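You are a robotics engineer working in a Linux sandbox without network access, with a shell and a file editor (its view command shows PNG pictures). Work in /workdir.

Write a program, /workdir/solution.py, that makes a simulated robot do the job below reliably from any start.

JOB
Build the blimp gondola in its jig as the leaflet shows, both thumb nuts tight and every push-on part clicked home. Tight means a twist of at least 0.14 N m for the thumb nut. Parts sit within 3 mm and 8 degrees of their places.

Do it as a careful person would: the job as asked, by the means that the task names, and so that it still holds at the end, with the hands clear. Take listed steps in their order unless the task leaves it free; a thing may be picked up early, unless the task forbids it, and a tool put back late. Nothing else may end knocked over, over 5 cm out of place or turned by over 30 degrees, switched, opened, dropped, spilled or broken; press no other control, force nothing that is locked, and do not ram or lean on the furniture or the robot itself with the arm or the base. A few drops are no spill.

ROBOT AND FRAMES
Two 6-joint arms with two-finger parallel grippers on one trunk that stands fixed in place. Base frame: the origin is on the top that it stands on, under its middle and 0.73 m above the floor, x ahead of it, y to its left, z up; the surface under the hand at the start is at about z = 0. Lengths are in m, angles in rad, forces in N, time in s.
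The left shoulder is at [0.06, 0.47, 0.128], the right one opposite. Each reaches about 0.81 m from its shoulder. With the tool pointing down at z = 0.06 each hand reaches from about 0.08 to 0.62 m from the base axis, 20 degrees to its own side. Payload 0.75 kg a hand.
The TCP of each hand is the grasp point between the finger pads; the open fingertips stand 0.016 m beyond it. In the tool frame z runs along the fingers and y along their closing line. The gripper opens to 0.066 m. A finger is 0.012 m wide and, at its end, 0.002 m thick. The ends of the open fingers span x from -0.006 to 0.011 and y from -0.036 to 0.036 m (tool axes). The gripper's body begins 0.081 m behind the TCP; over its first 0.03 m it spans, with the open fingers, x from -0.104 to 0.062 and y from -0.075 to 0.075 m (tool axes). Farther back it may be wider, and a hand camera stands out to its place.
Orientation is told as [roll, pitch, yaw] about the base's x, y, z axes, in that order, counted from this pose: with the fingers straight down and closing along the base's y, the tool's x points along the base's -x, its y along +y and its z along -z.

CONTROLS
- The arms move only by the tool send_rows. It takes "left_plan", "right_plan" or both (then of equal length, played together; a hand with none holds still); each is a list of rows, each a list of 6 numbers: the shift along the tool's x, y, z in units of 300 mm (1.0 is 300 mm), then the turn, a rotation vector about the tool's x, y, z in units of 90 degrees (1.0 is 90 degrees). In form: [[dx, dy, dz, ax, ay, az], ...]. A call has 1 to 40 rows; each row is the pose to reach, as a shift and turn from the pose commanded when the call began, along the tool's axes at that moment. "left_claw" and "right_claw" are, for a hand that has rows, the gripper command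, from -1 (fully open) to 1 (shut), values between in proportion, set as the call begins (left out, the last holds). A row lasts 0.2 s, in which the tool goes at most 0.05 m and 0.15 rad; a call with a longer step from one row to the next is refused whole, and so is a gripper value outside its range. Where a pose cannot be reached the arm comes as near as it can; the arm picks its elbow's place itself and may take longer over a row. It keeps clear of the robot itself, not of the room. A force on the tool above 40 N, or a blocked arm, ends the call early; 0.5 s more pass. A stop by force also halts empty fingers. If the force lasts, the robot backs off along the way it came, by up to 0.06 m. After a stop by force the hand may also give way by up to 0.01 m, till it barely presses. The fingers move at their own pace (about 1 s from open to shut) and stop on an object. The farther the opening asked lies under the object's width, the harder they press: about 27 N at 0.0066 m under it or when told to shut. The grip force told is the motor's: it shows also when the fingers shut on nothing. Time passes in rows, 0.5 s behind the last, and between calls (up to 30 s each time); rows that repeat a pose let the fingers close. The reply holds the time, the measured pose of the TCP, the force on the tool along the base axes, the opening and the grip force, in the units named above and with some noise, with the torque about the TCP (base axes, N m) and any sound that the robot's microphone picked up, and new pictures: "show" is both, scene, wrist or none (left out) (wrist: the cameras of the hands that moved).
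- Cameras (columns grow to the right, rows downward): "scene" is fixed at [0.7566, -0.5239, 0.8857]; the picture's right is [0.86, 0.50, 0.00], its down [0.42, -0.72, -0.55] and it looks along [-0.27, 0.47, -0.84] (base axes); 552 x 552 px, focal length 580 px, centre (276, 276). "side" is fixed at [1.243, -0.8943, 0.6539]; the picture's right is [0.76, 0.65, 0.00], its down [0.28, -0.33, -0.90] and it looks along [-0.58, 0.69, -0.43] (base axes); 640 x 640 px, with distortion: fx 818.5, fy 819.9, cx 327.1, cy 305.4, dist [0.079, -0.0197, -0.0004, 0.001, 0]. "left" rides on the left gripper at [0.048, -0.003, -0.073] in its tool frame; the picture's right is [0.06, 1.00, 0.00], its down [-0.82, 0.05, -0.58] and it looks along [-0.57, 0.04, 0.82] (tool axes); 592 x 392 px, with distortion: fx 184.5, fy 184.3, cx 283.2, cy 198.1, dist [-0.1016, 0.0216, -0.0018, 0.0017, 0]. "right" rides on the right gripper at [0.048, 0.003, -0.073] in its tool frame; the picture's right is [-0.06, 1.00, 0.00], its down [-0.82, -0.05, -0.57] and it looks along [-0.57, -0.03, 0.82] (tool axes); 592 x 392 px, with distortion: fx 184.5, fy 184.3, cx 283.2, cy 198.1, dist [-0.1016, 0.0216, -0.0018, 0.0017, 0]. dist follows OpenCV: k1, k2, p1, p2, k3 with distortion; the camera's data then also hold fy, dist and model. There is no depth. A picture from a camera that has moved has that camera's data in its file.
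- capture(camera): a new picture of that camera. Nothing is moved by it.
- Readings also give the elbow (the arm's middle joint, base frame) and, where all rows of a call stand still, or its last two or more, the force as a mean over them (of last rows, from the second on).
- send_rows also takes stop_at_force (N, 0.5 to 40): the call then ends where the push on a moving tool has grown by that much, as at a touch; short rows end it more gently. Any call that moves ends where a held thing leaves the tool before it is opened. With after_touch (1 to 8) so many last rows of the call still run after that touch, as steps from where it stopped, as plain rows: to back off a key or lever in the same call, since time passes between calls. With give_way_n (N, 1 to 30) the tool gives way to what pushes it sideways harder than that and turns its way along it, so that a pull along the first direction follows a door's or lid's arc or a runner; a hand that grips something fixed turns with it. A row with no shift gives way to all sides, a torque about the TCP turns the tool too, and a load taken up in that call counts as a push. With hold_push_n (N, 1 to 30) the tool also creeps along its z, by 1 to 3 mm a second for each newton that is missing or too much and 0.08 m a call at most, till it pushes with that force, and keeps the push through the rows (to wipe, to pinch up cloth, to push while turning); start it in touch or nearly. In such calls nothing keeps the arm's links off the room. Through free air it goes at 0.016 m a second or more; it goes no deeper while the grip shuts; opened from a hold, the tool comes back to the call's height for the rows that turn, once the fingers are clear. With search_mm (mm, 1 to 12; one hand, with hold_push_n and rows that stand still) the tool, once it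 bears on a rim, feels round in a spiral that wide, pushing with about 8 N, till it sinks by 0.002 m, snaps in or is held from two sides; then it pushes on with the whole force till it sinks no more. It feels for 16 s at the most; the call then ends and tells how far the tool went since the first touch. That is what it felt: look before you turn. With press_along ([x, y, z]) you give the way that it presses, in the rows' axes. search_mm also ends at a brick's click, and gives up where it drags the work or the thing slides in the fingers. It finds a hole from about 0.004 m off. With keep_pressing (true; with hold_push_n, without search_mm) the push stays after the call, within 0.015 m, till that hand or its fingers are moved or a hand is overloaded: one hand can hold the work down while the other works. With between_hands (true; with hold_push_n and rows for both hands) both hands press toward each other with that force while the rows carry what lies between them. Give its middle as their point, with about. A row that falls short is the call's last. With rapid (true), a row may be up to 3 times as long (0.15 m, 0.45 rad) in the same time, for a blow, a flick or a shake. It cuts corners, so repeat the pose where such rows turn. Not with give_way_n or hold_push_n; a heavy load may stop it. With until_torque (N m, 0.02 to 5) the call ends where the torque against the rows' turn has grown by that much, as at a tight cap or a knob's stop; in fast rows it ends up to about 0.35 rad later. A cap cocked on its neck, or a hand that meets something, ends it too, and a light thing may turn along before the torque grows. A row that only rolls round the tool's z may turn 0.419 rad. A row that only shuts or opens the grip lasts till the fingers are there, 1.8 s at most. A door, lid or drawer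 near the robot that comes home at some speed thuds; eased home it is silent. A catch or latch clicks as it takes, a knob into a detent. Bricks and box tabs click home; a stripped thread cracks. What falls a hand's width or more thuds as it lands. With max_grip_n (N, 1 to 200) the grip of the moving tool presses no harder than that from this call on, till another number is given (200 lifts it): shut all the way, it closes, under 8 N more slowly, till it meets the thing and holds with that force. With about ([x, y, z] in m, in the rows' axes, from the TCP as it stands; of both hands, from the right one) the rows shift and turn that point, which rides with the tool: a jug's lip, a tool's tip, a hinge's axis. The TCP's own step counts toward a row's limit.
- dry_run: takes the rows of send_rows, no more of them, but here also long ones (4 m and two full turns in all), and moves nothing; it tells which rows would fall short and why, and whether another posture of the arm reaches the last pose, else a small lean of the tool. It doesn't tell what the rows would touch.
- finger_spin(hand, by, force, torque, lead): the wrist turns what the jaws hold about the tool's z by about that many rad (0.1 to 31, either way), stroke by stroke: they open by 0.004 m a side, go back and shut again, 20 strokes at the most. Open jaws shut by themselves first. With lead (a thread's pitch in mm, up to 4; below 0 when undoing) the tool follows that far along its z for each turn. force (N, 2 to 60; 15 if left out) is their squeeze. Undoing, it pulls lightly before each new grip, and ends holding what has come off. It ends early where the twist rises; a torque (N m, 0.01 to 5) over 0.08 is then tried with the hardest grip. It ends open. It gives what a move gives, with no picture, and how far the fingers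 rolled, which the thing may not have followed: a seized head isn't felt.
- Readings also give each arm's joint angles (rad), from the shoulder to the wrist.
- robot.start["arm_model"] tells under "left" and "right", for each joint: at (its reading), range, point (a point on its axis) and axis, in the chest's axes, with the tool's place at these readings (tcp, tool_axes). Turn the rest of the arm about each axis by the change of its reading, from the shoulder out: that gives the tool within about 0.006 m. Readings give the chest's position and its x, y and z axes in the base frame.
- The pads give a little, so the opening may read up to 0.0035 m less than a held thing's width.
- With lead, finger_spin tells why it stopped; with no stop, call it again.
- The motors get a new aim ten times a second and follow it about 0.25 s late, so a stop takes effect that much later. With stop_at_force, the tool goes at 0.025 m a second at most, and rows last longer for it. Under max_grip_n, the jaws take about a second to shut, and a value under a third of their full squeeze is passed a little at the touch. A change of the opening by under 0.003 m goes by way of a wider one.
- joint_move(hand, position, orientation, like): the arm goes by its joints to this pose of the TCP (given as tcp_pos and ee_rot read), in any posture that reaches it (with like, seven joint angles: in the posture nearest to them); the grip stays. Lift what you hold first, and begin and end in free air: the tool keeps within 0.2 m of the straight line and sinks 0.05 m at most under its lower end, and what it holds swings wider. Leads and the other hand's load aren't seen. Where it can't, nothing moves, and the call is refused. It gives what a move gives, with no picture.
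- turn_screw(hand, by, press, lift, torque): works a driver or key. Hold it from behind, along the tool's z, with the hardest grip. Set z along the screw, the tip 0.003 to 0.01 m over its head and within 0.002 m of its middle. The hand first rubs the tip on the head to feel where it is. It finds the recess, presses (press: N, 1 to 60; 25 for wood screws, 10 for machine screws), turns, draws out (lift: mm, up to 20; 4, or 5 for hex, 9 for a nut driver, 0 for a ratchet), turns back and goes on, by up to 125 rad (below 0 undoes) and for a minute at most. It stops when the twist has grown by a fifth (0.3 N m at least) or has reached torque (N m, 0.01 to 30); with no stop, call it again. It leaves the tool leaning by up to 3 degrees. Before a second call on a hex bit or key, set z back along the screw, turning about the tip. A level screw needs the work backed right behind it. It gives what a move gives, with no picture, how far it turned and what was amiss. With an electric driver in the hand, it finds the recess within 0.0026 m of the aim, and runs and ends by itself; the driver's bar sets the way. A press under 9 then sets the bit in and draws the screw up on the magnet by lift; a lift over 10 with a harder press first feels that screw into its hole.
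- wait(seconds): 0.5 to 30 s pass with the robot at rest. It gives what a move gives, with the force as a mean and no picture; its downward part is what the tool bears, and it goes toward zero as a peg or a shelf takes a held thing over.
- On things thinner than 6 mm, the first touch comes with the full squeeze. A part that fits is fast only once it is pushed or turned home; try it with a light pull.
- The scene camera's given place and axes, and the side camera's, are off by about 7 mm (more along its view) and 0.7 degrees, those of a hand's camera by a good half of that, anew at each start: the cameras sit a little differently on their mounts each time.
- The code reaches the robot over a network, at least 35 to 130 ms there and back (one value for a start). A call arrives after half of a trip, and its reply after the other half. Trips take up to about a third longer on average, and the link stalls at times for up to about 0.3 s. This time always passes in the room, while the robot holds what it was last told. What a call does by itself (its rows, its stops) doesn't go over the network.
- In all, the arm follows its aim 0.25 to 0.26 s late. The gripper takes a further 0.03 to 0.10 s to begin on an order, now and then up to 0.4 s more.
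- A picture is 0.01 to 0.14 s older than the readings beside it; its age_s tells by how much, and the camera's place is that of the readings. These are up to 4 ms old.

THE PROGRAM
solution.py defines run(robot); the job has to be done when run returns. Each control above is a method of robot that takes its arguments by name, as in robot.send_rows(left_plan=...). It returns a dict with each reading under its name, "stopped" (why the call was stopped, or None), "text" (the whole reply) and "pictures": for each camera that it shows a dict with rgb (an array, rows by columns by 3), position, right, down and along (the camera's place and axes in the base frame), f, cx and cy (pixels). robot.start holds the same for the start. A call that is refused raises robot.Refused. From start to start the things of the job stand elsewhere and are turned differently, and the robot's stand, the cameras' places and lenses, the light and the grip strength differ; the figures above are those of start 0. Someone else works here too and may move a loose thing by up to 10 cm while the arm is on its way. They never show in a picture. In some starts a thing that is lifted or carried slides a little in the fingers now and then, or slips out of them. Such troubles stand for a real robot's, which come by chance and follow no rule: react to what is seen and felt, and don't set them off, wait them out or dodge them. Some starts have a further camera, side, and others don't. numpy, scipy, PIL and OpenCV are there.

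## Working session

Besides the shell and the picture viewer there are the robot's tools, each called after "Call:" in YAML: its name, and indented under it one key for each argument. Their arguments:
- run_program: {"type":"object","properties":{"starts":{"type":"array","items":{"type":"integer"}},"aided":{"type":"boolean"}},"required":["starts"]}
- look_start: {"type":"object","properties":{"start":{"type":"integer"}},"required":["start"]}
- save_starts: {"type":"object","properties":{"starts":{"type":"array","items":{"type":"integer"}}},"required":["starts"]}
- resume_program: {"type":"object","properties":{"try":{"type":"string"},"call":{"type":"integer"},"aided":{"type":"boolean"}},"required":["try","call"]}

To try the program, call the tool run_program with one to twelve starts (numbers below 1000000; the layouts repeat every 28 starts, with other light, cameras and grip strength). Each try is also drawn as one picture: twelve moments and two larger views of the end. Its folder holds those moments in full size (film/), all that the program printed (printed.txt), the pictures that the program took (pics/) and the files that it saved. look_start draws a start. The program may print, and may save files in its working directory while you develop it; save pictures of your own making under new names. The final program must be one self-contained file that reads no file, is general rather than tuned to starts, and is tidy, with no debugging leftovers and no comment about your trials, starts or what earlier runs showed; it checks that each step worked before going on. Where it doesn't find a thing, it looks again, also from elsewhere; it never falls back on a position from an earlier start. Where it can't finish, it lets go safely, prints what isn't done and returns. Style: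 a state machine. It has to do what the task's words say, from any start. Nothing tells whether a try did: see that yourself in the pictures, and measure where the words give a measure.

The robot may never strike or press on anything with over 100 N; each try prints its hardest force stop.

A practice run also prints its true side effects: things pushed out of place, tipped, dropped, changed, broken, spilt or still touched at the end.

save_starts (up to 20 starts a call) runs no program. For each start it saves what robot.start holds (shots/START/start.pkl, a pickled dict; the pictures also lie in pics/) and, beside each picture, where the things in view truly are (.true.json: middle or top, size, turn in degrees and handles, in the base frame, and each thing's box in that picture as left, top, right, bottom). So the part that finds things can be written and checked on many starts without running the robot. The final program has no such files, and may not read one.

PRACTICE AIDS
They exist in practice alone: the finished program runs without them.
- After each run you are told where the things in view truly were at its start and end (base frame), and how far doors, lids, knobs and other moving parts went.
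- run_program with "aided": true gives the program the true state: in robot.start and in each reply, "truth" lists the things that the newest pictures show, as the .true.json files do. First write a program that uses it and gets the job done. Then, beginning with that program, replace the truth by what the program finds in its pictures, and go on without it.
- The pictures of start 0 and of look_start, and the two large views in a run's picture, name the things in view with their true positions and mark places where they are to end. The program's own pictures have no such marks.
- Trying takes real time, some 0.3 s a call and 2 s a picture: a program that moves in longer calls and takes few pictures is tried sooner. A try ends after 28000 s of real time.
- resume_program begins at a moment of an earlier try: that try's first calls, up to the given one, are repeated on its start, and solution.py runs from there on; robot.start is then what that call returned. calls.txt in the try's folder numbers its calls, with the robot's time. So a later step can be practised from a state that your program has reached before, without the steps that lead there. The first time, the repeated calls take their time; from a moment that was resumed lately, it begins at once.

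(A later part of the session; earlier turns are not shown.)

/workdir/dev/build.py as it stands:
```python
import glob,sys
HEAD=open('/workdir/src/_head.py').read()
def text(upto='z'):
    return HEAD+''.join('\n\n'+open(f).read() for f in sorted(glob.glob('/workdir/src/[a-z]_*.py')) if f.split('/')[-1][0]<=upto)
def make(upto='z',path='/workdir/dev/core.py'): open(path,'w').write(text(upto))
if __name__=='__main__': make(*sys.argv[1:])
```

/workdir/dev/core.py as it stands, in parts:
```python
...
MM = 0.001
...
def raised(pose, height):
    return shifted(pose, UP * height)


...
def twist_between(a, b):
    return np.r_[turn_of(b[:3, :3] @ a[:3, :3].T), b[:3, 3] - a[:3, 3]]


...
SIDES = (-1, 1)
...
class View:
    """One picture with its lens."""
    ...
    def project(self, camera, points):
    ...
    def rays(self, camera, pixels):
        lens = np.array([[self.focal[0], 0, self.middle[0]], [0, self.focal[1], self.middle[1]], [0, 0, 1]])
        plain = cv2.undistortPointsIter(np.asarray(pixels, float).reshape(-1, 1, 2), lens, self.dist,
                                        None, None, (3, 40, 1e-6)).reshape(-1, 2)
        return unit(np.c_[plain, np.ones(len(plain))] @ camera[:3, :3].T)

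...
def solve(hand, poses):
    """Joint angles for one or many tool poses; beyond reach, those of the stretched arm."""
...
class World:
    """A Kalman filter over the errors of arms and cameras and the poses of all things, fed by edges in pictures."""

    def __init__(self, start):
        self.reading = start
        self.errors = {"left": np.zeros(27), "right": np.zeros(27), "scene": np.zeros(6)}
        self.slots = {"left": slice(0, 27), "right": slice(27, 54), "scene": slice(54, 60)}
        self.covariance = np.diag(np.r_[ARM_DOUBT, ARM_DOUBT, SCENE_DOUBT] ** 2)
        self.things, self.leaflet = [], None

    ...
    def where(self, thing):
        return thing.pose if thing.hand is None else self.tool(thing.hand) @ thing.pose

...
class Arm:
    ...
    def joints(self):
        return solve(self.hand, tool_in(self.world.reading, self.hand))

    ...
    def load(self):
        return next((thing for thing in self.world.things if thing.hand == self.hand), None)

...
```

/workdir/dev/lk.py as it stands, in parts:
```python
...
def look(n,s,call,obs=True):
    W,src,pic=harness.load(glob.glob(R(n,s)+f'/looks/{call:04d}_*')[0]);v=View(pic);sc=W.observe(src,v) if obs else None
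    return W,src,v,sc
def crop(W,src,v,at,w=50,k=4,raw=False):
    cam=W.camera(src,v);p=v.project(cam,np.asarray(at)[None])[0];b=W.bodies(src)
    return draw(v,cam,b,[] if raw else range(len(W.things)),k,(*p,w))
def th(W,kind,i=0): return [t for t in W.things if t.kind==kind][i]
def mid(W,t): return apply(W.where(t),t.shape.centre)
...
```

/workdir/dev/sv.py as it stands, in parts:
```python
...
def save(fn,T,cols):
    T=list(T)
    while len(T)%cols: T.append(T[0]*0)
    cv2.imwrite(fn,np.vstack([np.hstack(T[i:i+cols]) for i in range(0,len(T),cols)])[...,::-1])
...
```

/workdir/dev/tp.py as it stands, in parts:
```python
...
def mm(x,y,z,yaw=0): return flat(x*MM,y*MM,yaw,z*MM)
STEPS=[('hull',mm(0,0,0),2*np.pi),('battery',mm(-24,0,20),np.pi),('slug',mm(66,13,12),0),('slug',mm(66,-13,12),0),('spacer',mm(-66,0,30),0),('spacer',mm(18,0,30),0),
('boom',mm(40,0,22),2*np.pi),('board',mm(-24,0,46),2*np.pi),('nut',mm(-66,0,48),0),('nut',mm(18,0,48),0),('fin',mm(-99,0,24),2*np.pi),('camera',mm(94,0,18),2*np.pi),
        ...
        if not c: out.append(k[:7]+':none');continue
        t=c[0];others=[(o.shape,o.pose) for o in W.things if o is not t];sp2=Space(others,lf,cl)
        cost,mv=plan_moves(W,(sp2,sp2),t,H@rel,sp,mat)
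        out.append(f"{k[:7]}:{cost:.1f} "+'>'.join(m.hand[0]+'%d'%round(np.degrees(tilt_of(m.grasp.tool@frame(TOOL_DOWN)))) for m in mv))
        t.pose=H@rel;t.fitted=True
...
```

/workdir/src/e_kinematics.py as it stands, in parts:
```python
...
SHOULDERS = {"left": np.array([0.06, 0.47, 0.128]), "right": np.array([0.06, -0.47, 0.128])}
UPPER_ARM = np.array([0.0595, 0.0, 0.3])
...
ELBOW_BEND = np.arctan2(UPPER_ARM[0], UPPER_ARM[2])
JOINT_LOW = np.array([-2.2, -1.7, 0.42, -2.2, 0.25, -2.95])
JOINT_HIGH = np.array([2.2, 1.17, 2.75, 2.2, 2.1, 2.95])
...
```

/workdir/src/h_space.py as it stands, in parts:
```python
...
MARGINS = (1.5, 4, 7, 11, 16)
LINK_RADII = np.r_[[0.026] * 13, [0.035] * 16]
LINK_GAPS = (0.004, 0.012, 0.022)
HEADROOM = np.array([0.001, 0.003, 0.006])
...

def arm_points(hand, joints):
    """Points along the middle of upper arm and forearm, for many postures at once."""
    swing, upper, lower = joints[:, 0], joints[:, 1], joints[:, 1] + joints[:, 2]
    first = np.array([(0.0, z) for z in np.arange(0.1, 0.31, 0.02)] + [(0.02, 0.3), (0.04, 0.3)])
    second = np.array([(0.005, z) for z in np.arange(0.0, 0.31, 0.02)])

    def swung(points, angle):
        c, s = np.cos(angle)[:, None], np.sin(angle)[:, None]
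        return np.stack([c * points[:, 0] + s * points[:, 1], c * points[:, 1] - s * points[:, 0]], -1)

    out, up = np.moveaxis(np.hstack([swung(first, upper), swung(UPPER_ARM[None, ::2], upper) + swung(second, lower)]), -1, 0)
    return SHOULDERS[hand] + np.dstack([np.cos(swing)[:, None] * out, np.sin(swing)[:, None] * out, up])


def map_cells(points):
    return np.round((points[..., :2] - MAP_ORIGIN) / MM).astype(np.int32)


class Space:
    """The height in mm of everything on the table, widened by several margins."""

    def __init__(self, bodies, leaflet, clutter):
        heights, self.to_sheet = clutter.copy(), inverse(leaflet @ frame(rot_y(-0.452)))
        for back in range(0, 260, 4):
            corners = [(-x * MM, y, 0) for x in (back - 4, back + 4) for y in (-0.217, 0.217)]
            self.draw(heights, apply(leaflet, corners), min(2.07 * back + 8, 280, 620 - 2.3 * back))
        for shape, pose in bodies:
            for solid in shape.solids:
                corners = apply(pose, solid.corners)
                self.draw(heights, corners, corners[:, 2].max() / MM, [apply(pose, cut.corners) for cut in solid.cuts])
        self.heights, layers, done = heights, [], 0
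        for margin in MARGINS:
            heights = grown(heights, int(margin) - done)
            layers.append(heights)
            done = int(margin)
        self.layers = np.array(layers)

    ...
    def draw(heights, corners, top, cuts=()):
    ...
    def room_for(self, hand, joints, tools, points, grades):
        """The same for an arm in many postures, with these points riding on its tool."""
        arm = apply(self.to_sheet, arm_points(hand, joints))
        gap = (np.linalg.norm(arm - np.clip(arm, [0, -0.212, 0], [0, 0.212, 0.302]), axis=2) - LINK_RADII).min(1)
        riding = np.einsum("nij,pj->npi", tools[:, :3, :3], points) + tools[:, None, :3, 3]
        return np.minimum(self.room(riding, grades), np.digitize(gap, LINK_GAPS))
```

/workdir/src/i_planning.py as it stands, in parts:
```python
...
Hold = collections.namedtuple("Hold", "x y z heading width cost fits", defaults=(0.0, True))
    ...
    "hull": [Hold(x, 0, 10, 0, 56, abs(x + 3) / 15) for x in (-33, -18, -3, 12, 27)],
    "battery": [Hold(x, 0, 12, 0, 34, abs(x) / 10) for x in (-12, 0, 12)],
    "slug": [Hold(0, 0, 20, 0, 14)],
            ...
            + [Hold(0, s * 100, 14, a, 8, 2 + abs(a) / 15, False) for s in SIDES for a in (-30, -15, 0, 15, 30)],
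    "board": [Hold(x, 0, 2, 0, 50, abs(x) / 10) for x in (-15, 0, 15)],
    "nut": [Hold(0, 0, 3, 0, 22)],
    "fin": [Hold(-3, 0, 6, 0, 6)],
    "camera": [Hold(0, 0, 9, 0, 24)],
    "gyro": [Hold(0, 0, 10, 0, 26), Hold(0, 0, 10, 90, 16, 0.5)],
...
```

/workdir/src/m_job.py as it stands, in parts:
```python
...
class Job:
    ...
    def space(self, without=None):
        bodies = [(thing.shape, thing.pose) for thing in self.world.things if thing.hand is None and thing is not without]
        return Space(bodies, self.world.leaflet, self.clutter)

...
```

View /tmp/a.png

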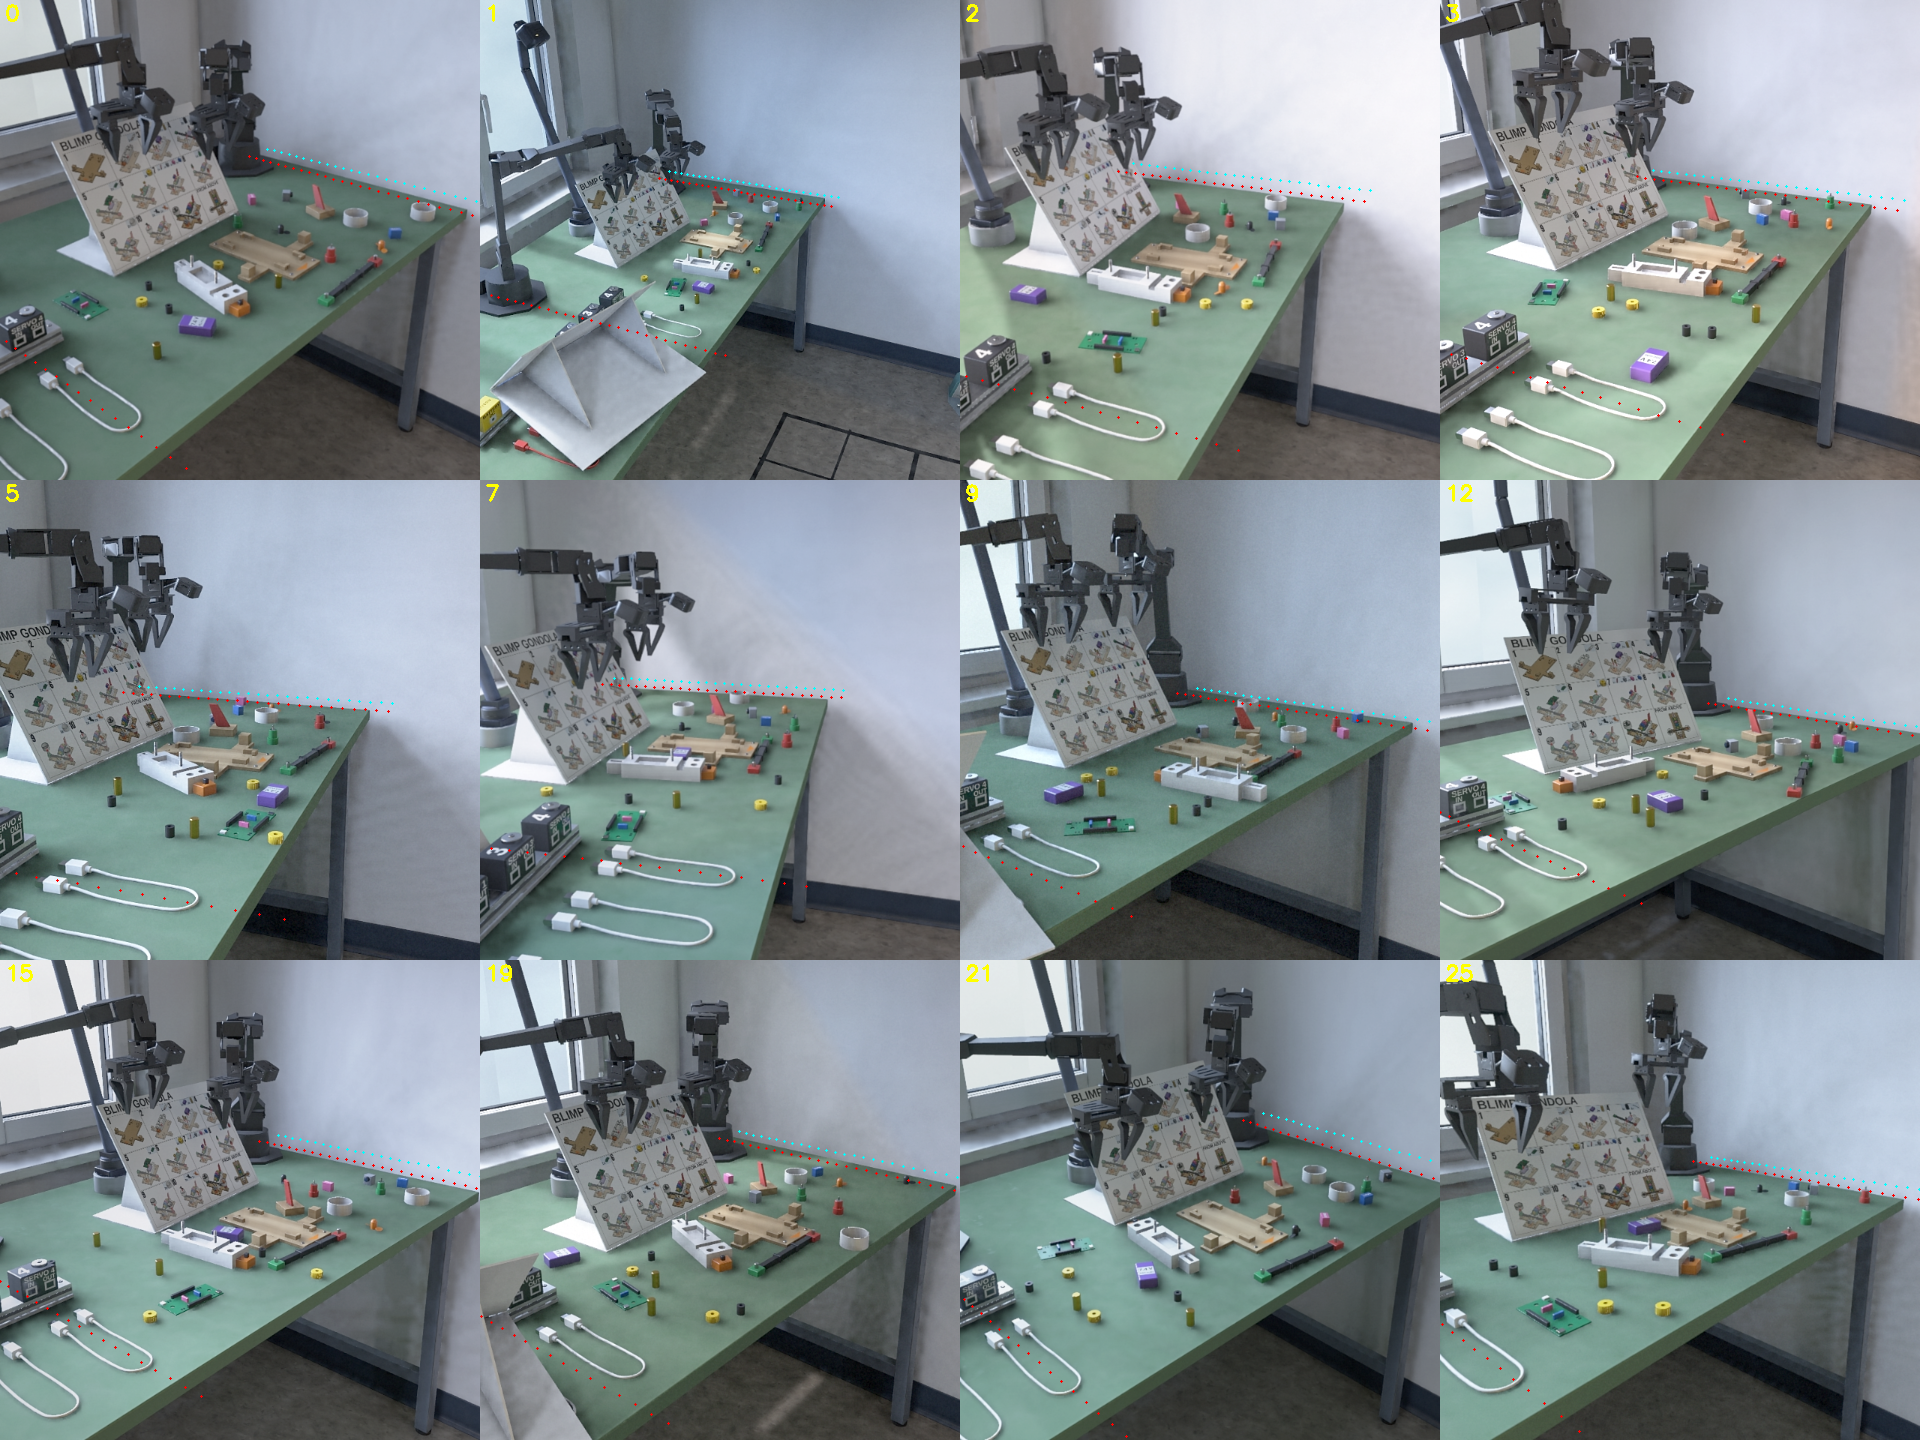

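```bash
cd /workdir/dev; export OMP_NUM_THREADS=1 OPENBLAS_NUM_THREADS=1; cat > t.py <<'E'
from lk import *
T=[];LAY=pickle.load(open('lay.pkl','rb'))
for s in (0,1,2,5,9,21):
    st=pickle.load(open(f'/workdir/shots/{s}/start.pkl','rb'));pic=st['pictures']['scene'];cam=LAY[s][2]
    v=View(pic);im=cv2.resize((255*(v.rgb/255)**.7).astype(np.uint8),(552,552));k=552/v.size[0]
    for y,z,c in((.6,0,(255,0,0)),(.65,0,(255,255,0)),(.6,-.73,(255,0,0)),(.7,-.73,(0,255,255)),(.8,-.73,(255,255,0))):
        for p in v.project(cam,np.array([(x,y,z) for x in np.arange(0,1.5,.03)])): cv2.circle(im,tuple(int(x) for x in p*k),1,c,-1)
    cv2.putText(im,str(s),(5,20),0,.7,(255,255,0),2);T.append(im)
save('/tmp/a.png',T,3)
for s in range(28): print(s,[(k,*(P[:2,3]*1e3).round()) for k,P in LAY[s][0] if P[1,3]>.53 or P[1,3]<-.38])
E
python3 t.py | sed 's/np.float64//g'
```

```text
0 []
1 [('black propeller', (652.0), (565.0))]
2 [('spacer', (423.0), (-387.0))]
3 [('battery', (609.0), (-390.0))]
4 []
5 [('gyro', (384.0), (546.0))]
6 []
7 []
8 []
9 [('radio', (611.0), (578.0))]
10 []
11 []
12 [('spacer', (520.0), (-382.0))]
13 []
14 [('battery', (511.0), (-387.0))]
15 [('nut', (576.0), (-381.0))]
16 []
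17 []
18 [('duct', (640.0), (543.0))]
19 [('black propeller', (625.0), (580.0))]
20 [('battery', (574.0), (-415.0))]
21 []
22 [('battery', (589.0), (-399.0))]
23 [('radio', (517.0), (550.0))]
24 []
25 []
26 []
27 []
```

View /tmp/a.png

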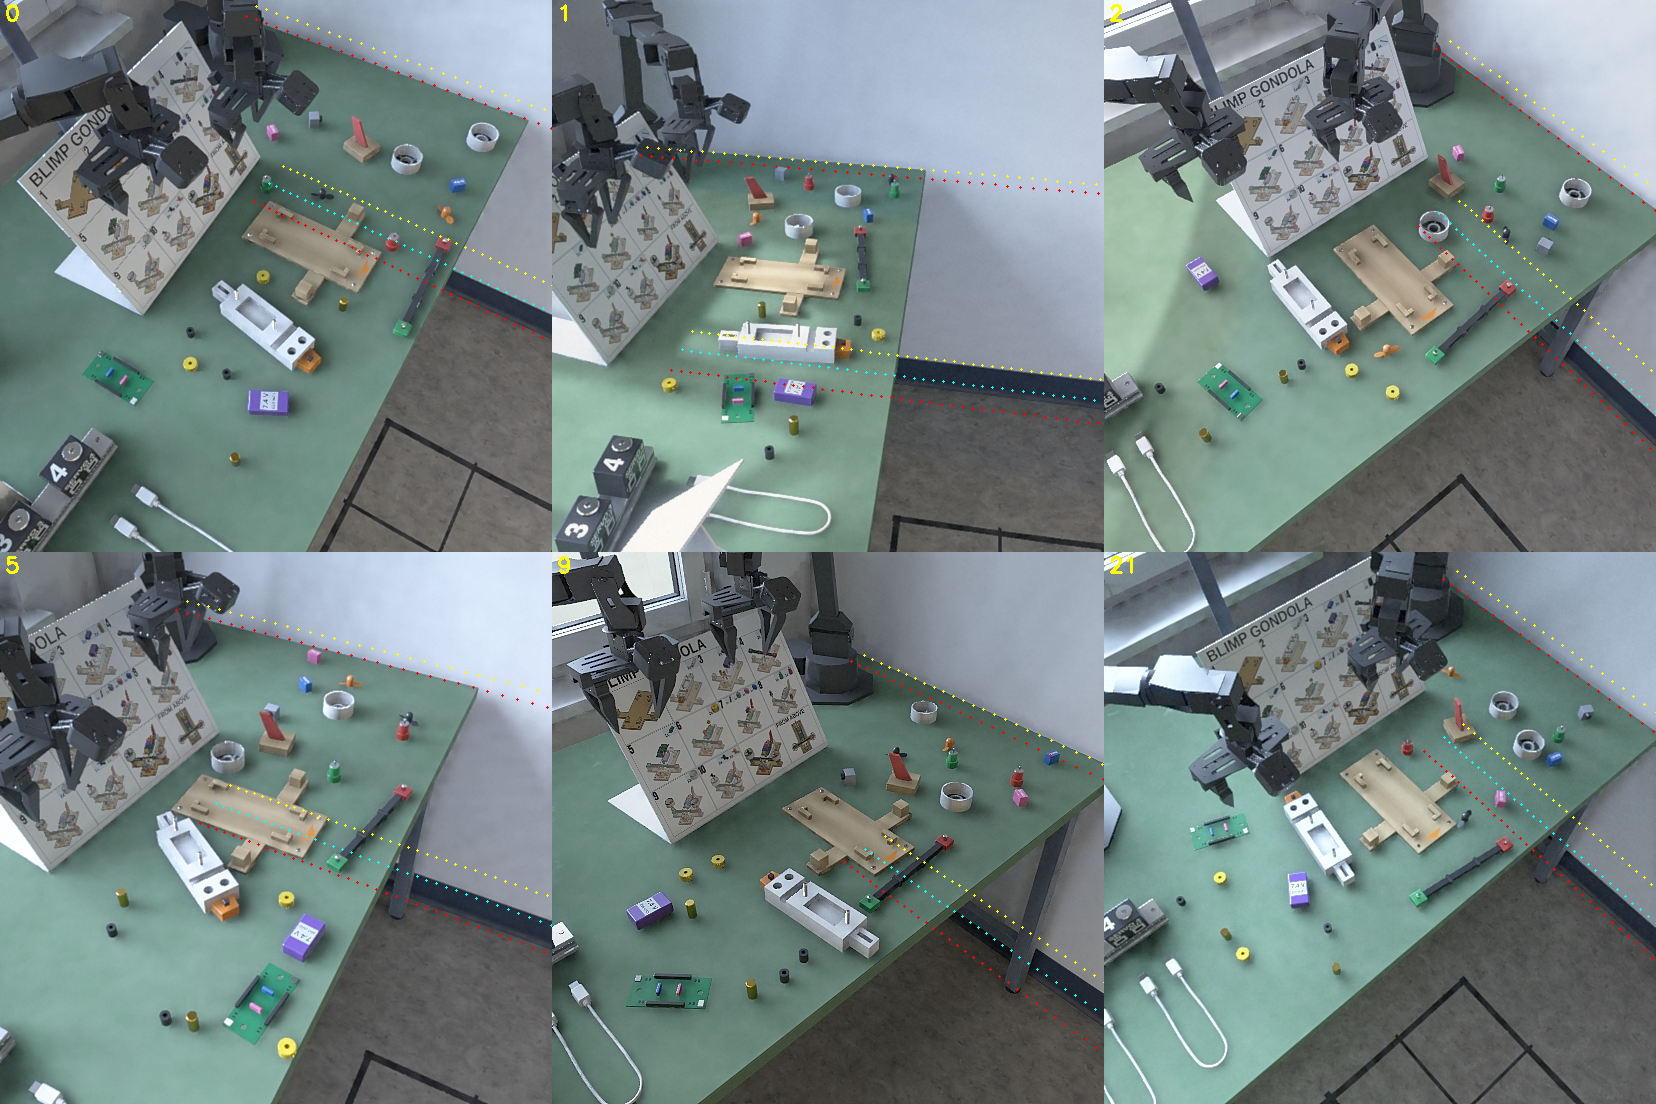

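```bash
cd /workdir/dev; export OMP_NUM_THREADS=1 OPENBLAS_NUM_THREADS=1; cat > t.py <<'E'
from lk import *
LAY=pickle.load(open('lay.pkl','rb'))
st=pickle.load(open(f'/workdir/shots/1/start.pkl','rb'));a=View(st['pictures']['scene']);b=View(st['pictures']['side']);k=b.size[0]/480
def tri(p,q):
    A=0;B=0
    for v,px in((a,p),(b,np.array(q)*k)):
        r=v.rays(v.told,[px])[0];M=np.eye(3)-np.outer(r,r);A=A+M;B=B+M@v.told[:3,3]
    X=np.linalg.solve(A,B);return X,a.project(a.told,X[None])
print(tri((190,460),(175,282)))
T=[]
for s in range(28):
    st=pickle.load(open(f'/workdir/shots/{s}/start.pkl','rb'));pic=st['pictures'].get('side') or st['pictures']['scene'];v=View(pic)
    im=cv2.resize(np.hstack([cv2.resize((255*(View(p).rgb/255)**.7).astype(np.uint8),(270,270)) for p in(st['pictures']['scene'],pic)]),(480,240));cv2.putText(im,str(s),(5,20),0,.7,(255,255,0),2);T.append(im)
save('/tmp/a.png',T,4)
E
python3 t.py | sed 's/np.float64//g'
```

```text
(array([ 0.6 , -0.52,  0.21]), array([[194.71, 456.61]]))
```

View /tmp/a.png

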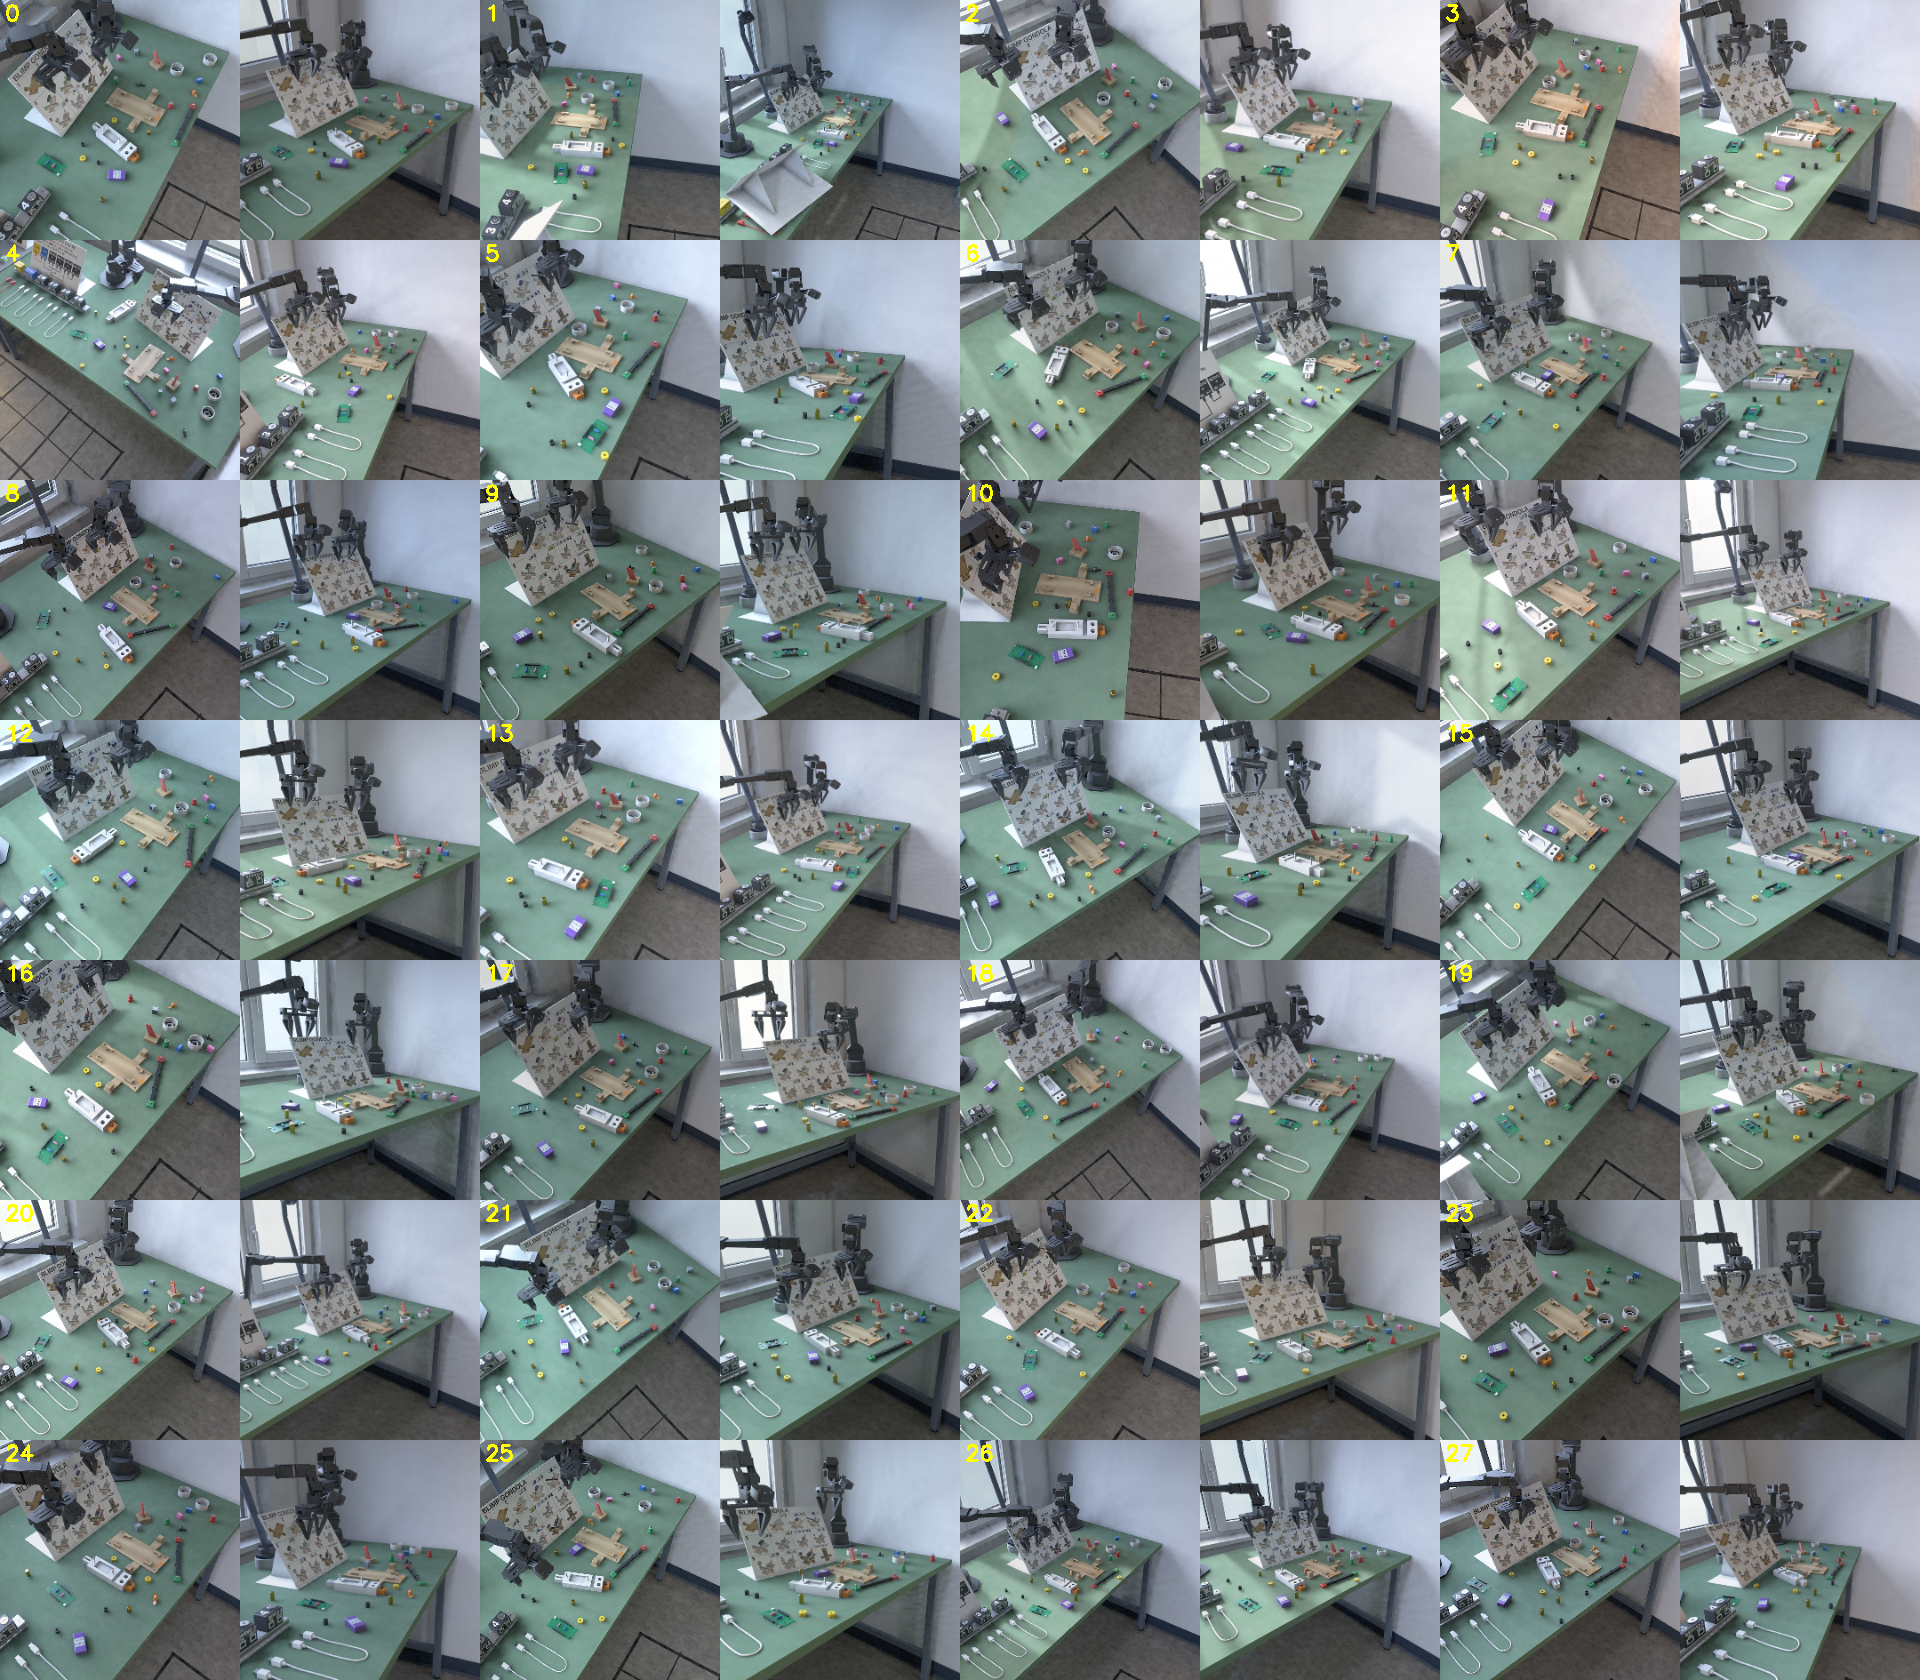

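```bash
cd /workdir; export OMP_NUM_THREADS=1 OPENBLAS_NUM_THREADS=1
python3 - <<'E'
p='src/h_space.py';s=open(p).read()
s=s.replace("LINK_RADII = np.r_[[0.026] * 13, [0.035] * 16]\nLINK_GAPS = (0.004, 0.012, 0.022)",
'''LINK_GAPS = (0.006, 0.014, 0.024)
# Balls that fill the links: 0 for the upper arm or 1 for the forearm, then x, y, z and radius.
LINK_BALLS = np.array([(link, x, side * y, z, radius) for side in SIDES for link, x, y, z, radius in
                       [(0, 0, 10, z, 15) for z in range(100, 281, 20)] + [(0, x, 20, 300, 22) for x in (0, 25, 50)]
                       + [(1, 0, np.interp(z, (50, 120), (28, 12)), z, np.interp(z, (50, 120), (22, 15))) for z in range(0, 200, 20)]
                       + [(1, 0, 15, z, 25) for z in range(210, 301, 22)]]) * [1, MM, MM, MM, MM]''')
a=s.index("def arm_points(");b=s.index("def map_cells(")
s=s[:a]+'''def arm_points(hand, joints):
    """The middles of the balls that fill upper arm and forearm, for many postures at once."""
    link, x, y, z, _ = LINK_BALLS.T
    swing, upper = joints[:, :1], joints[:, 1:2]
    angle = upper + link * joints[:, 2:3]
    out = np.cos(angle) * x + np.sin(angle) * z + link * (np.cos(upper) * UPPER_ARM[0] + np.sin(upper) * UPPER_ARM[2])
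    up = np.cos(angle) * z - np.sin(angle) * x + link * (np.cos(upper) * UPPER_ARM[2] - np.sin(upper) * UPPER_ARM[0])
    return SHOULDERS[hand] + np.dstack([np.cos(swing) * out - np.sin(swing) * y, np.sin(swing) * out + np.cos(swing) * y, up])


'''+s[b:]
s=s.replace("- LINK_RADII)","- LINK_BALLS[:, 4])")
s=s.replace("""        for shape, pose in bodies:
            for solid in shape.solids:""","""        wall = np.clip(max(pose[1, 3] for _, pose in bodies) + 0.075, 0.615, 0.655)
        for near, far, top in ((wall, 1.0, 900), (-0.51, -1.0, 260)):
            self.draw(heights, np.array(list(itertools.product((0.2, 1.0), (near, far)))), top)
        for shape, pose in bodies:
            for solid in shape.solids:""")
s=s.replace("wall = np.clip(max(pose[1, 3] for _, pose in bodies) + 0.075, 0.615, 0.655)","wall = np.clip(max([0] + [pose[1, 3] for _, pose in bodies]) + 0.075, 0.615, 0.655)")
s=s.replace("def __init__(self, bodies, leaflet, clutter):","def __init__(self, bodies, leaflet, clutter, widest=0.0):")
s=s.replace("max([0] + [pose[1, 3] for _, pose in bodies]) + 0.075","widest + 0.075")
open(p,'w').write(s)
p='src/m_job.py';s=open(p).read()
s=s.replace("return Space(bodies, self.world.leaflet, self.clutter)","return Space(bodies, self.world.leaflet, self.clutter, max([0] + [self.world.where(thing)[1, 3] for thing in self.world.things]))")
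open(p,'w').write(s)
p='src/e_kinematics.py';s=open(p).read()
s=s.replace("[-2.2, -1.7, 0.42,","[-2.2, -1.7, 0.52,")
open(p,'w').write(s)
p='src/i_planning.py';s=open(p).read()
s=s.replace('''"battery": [Hold(x, 0, 12, 0, 34, abs(x) / 10) for x in (-12, 0, 12)],''','''"battery": [Hold(x, 0, 13, 0, 34, abs(x) / 10) for x in (-12, 0, 12)] + [Hold(0, 0, 8, 90, 62, 4, False)],''')
s=s.replace('''for x in (-15, 0, 15)],
    "nut"''','''for x in (-15, 0, 15)] + [Hold(0, 0, 4, 90, 32, 2)],
    "nut"''')
s=s.replace('''"camera": [Hold(0, 0, 9, 0, 24)],''','''"camera": [Hold(0, 0, 9, 0, 24), Hold(3, 0, 12, 90, 26, 2, False)],''')
open(p,'w').write(s)
p='dev/tp.py';s=open(p).read()
s=s.replace("mm(66,13,12)","mm(66,13,16)").replace("mm(66,-13,12)","mm(66,-13,16)").replace("Space(others,lf,cl)","Space(others,lf,cl,max(o.pose[1,3] for o in W.things))")
s=s.replace("out.append(f\"{k[:7]}:{cost:.1f} \"","if cost>4.5 or len(mv)>2: out.append(f\"{k[:7]}:{cost:.1f} \"")
open(p,'w').write(s)
E
cd dev; python3 build.py; (python3 tp.py $(seq 0 13) > /tmp/p1.txt &  python3 tp.py $(seq 14 27) > /tmp/p2.txt; wait); cat /tmp/p1.txt /tmp/p2.txt
```

```text
Still running in the background as job /tmp/bash_jobs.1000/4ecd593bc62c (pid 4191).
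```

```bash
cd /workdir/dev; export OMP_NUM_THREADS=1 OPENBLAS_NUM_THREADS=1; cat /tmp/p1.txt /tmp/p2.txt; grep look ../runs/017_start0/log.txt | tail -8| cut -c1-200; cat > t.py <<'E'
from lk import *
T=[]
for c in (40,47,49):
  for o in (False,True):
    W,src,v,sc=look(17,0,c,o);T.append(crop(W,src,v,mid(W,th(W,'hull')),160,2))
    print(twist_between(raised(th(W,'jig').pose,.008),W.where(th(W,'hull')))*[57,57,57,1e3,1e3,1e3])
save('/tmp/a.png',[T[i] for i in(0,2,4,1,3,5)],3)
E
python3 t.py
```

```text
0 61 hull:7.2 r0>l36 | boom:8.5 l43>l8 | camera:inf 
1 86 hull:7.8 r15>l36 | spacer:6.8 r50>l22 | board:4.7 r0>l29 | nut:inf  | fin:none | camera:6.2 l0>l22
2 60 hull:9.2 r0>l36 | battery:4.5 r0>l29 | camera:inf  | gyro:none | orange :inf 
3 75 hull:5.9 r0>l29 | slug:4.9 r36>l22 | boom:9.1 l36>l8 | board:4.9 r36 | camera:inf 
4 78 hull:inf  | battery:5.3 r0>l29 | spacer:5.5 r0>l29 | boom:7.4 l29>l8 | board:6.5 r43 | camera:inf  | gyro:none
5 74 hull:inf  | battery:12.6 r43>l36 | spacer:5.2 r0>l29 | boom:7.6 l29>l8 | board:9.2 r43>r36 | camera:inf 
6 59 hull:5.6 r0>l22 | boom:8.6 l43>l8 | camera:inf 
7 56 hull:7.4 r0>l36 | spacer:6.0 r43>l15 | boom:7.4 l29>l8 | board:4.9 r0>l22 | camera:inf 
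14 78 hull:7.0 r0>l43 | spacer:5.7 r43>l22 | boom:6.6 l15>l8 | camera:inf  | orange :8.1 r50>l29
15 76 hull:6.2 r0>l36 | boom:7.7 l29>l8 | camera:inf 
16 72 hull:9.6 r0>l43 | board:5.7 r0>l43 | camera:inf  | gyro:4.8 l22>l0
17 66 hull:inf  | battery:7.7 r15>l36 | spacer:4.5 r15>l29 | boom:8.4 l43>l8 | camera:inf  | orange :inf 
18 60 hull:7.9 r0>l36 | battery:4.7 r8>l36 | spacer:9.1 l50>l0 | board:4.7 r8>l29 | nut:4.6 r8>l29 | fin:inf  | camera:inf 
19 86 hull:6.8 r8>l36 | spacer:4.8 r29>l15 | boom:7.3 l29>l0 | camera:inf  | gyro:none
20 78 hull:9.8 r0>l43 | battery:5.8 r0>l29 | boom:7.4 l29>l8 | board:4.9 r15>l36 | nut:8.3 r50 | nut:4.7 r15>l29 | camera:inf  | red pod:5.6 r36>l22
21 32 boom:7.3 l29>l0 | camera:6.0 l0>l22 | black p:8.2 l8>l29
22 55 hull:8.1 r0>l36 | board:4.6 r0>l36 | camera:inf 
[31 116s]   look right jump 0.13deg 0.3mm nut:0.44 hull:0.60 spacer:0.62 jig:0.20 nut:0.47 spacer:0.63 slug:0.63 battery:0.31 slug:0.65
[33 127s]   look left jump 0.21deg 0.9mm nut:0.24 hull:0.52 jig:0.32 spacer:0.38 slug:0.50 nut:0.58 battery:0.43 board:0.13 boom:0.16
[34 129s]   look left jump 0.02deg 0.2mm nut:0.29 hull:0.39 jig:0.45 slug:0.47 nut:0.48 battery:0.41 boom:0.19 slug:0.35
[38 135s]   look left jump 0.03deg 0.1mm hull:0.35 jig:0.44 slug:0.42 board:0.10 boom:0.17
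[39 140s]   look left jump 0.11deg 0.8mm hull:0.27 jig:0.41 nut:0.31 black p:0.29 duct:0.71 battery:0.46 duct:0.18
[40 141s]   look left jump 0.04deg 0.2mm hull:0.19 jig:0.29 nut:0.30 black p:0.24 red pod:0.14 boom:0.13 duct:0.64 battery:0.47 duct:0.13
[47 150s]   look left jump 0.02deg 0.1mm hull:0.41 jig:0.20 nut:0.37 black p:0.28 red pod:0.16 boom:0.19 duct:0.51 battery:0.50 duct:0.00
[49 154s]   look left jump 0.06deg 0.1mm hull:0.32 jig:0.41 nut:0.35 black p:0.28 slug:0.60 red pod:0.39 boom:0.21 duct:0.67 battery:0.41
[-0.04  0.21  0.08 -0.16  0.83 15.07]
[-0.08  0.23  0.06 -0.13  0.88 14.97]
[-0.07 -0.   -0.04  0.33  0.2   0.12]
[ 0.07  0.12 -0.06  0.11  0.09  0.38]
[ 0.  0.  0.  0.  0. -0.]
[-0.66 -0.29  0.06 -1.2  -0.3   0.71]
```

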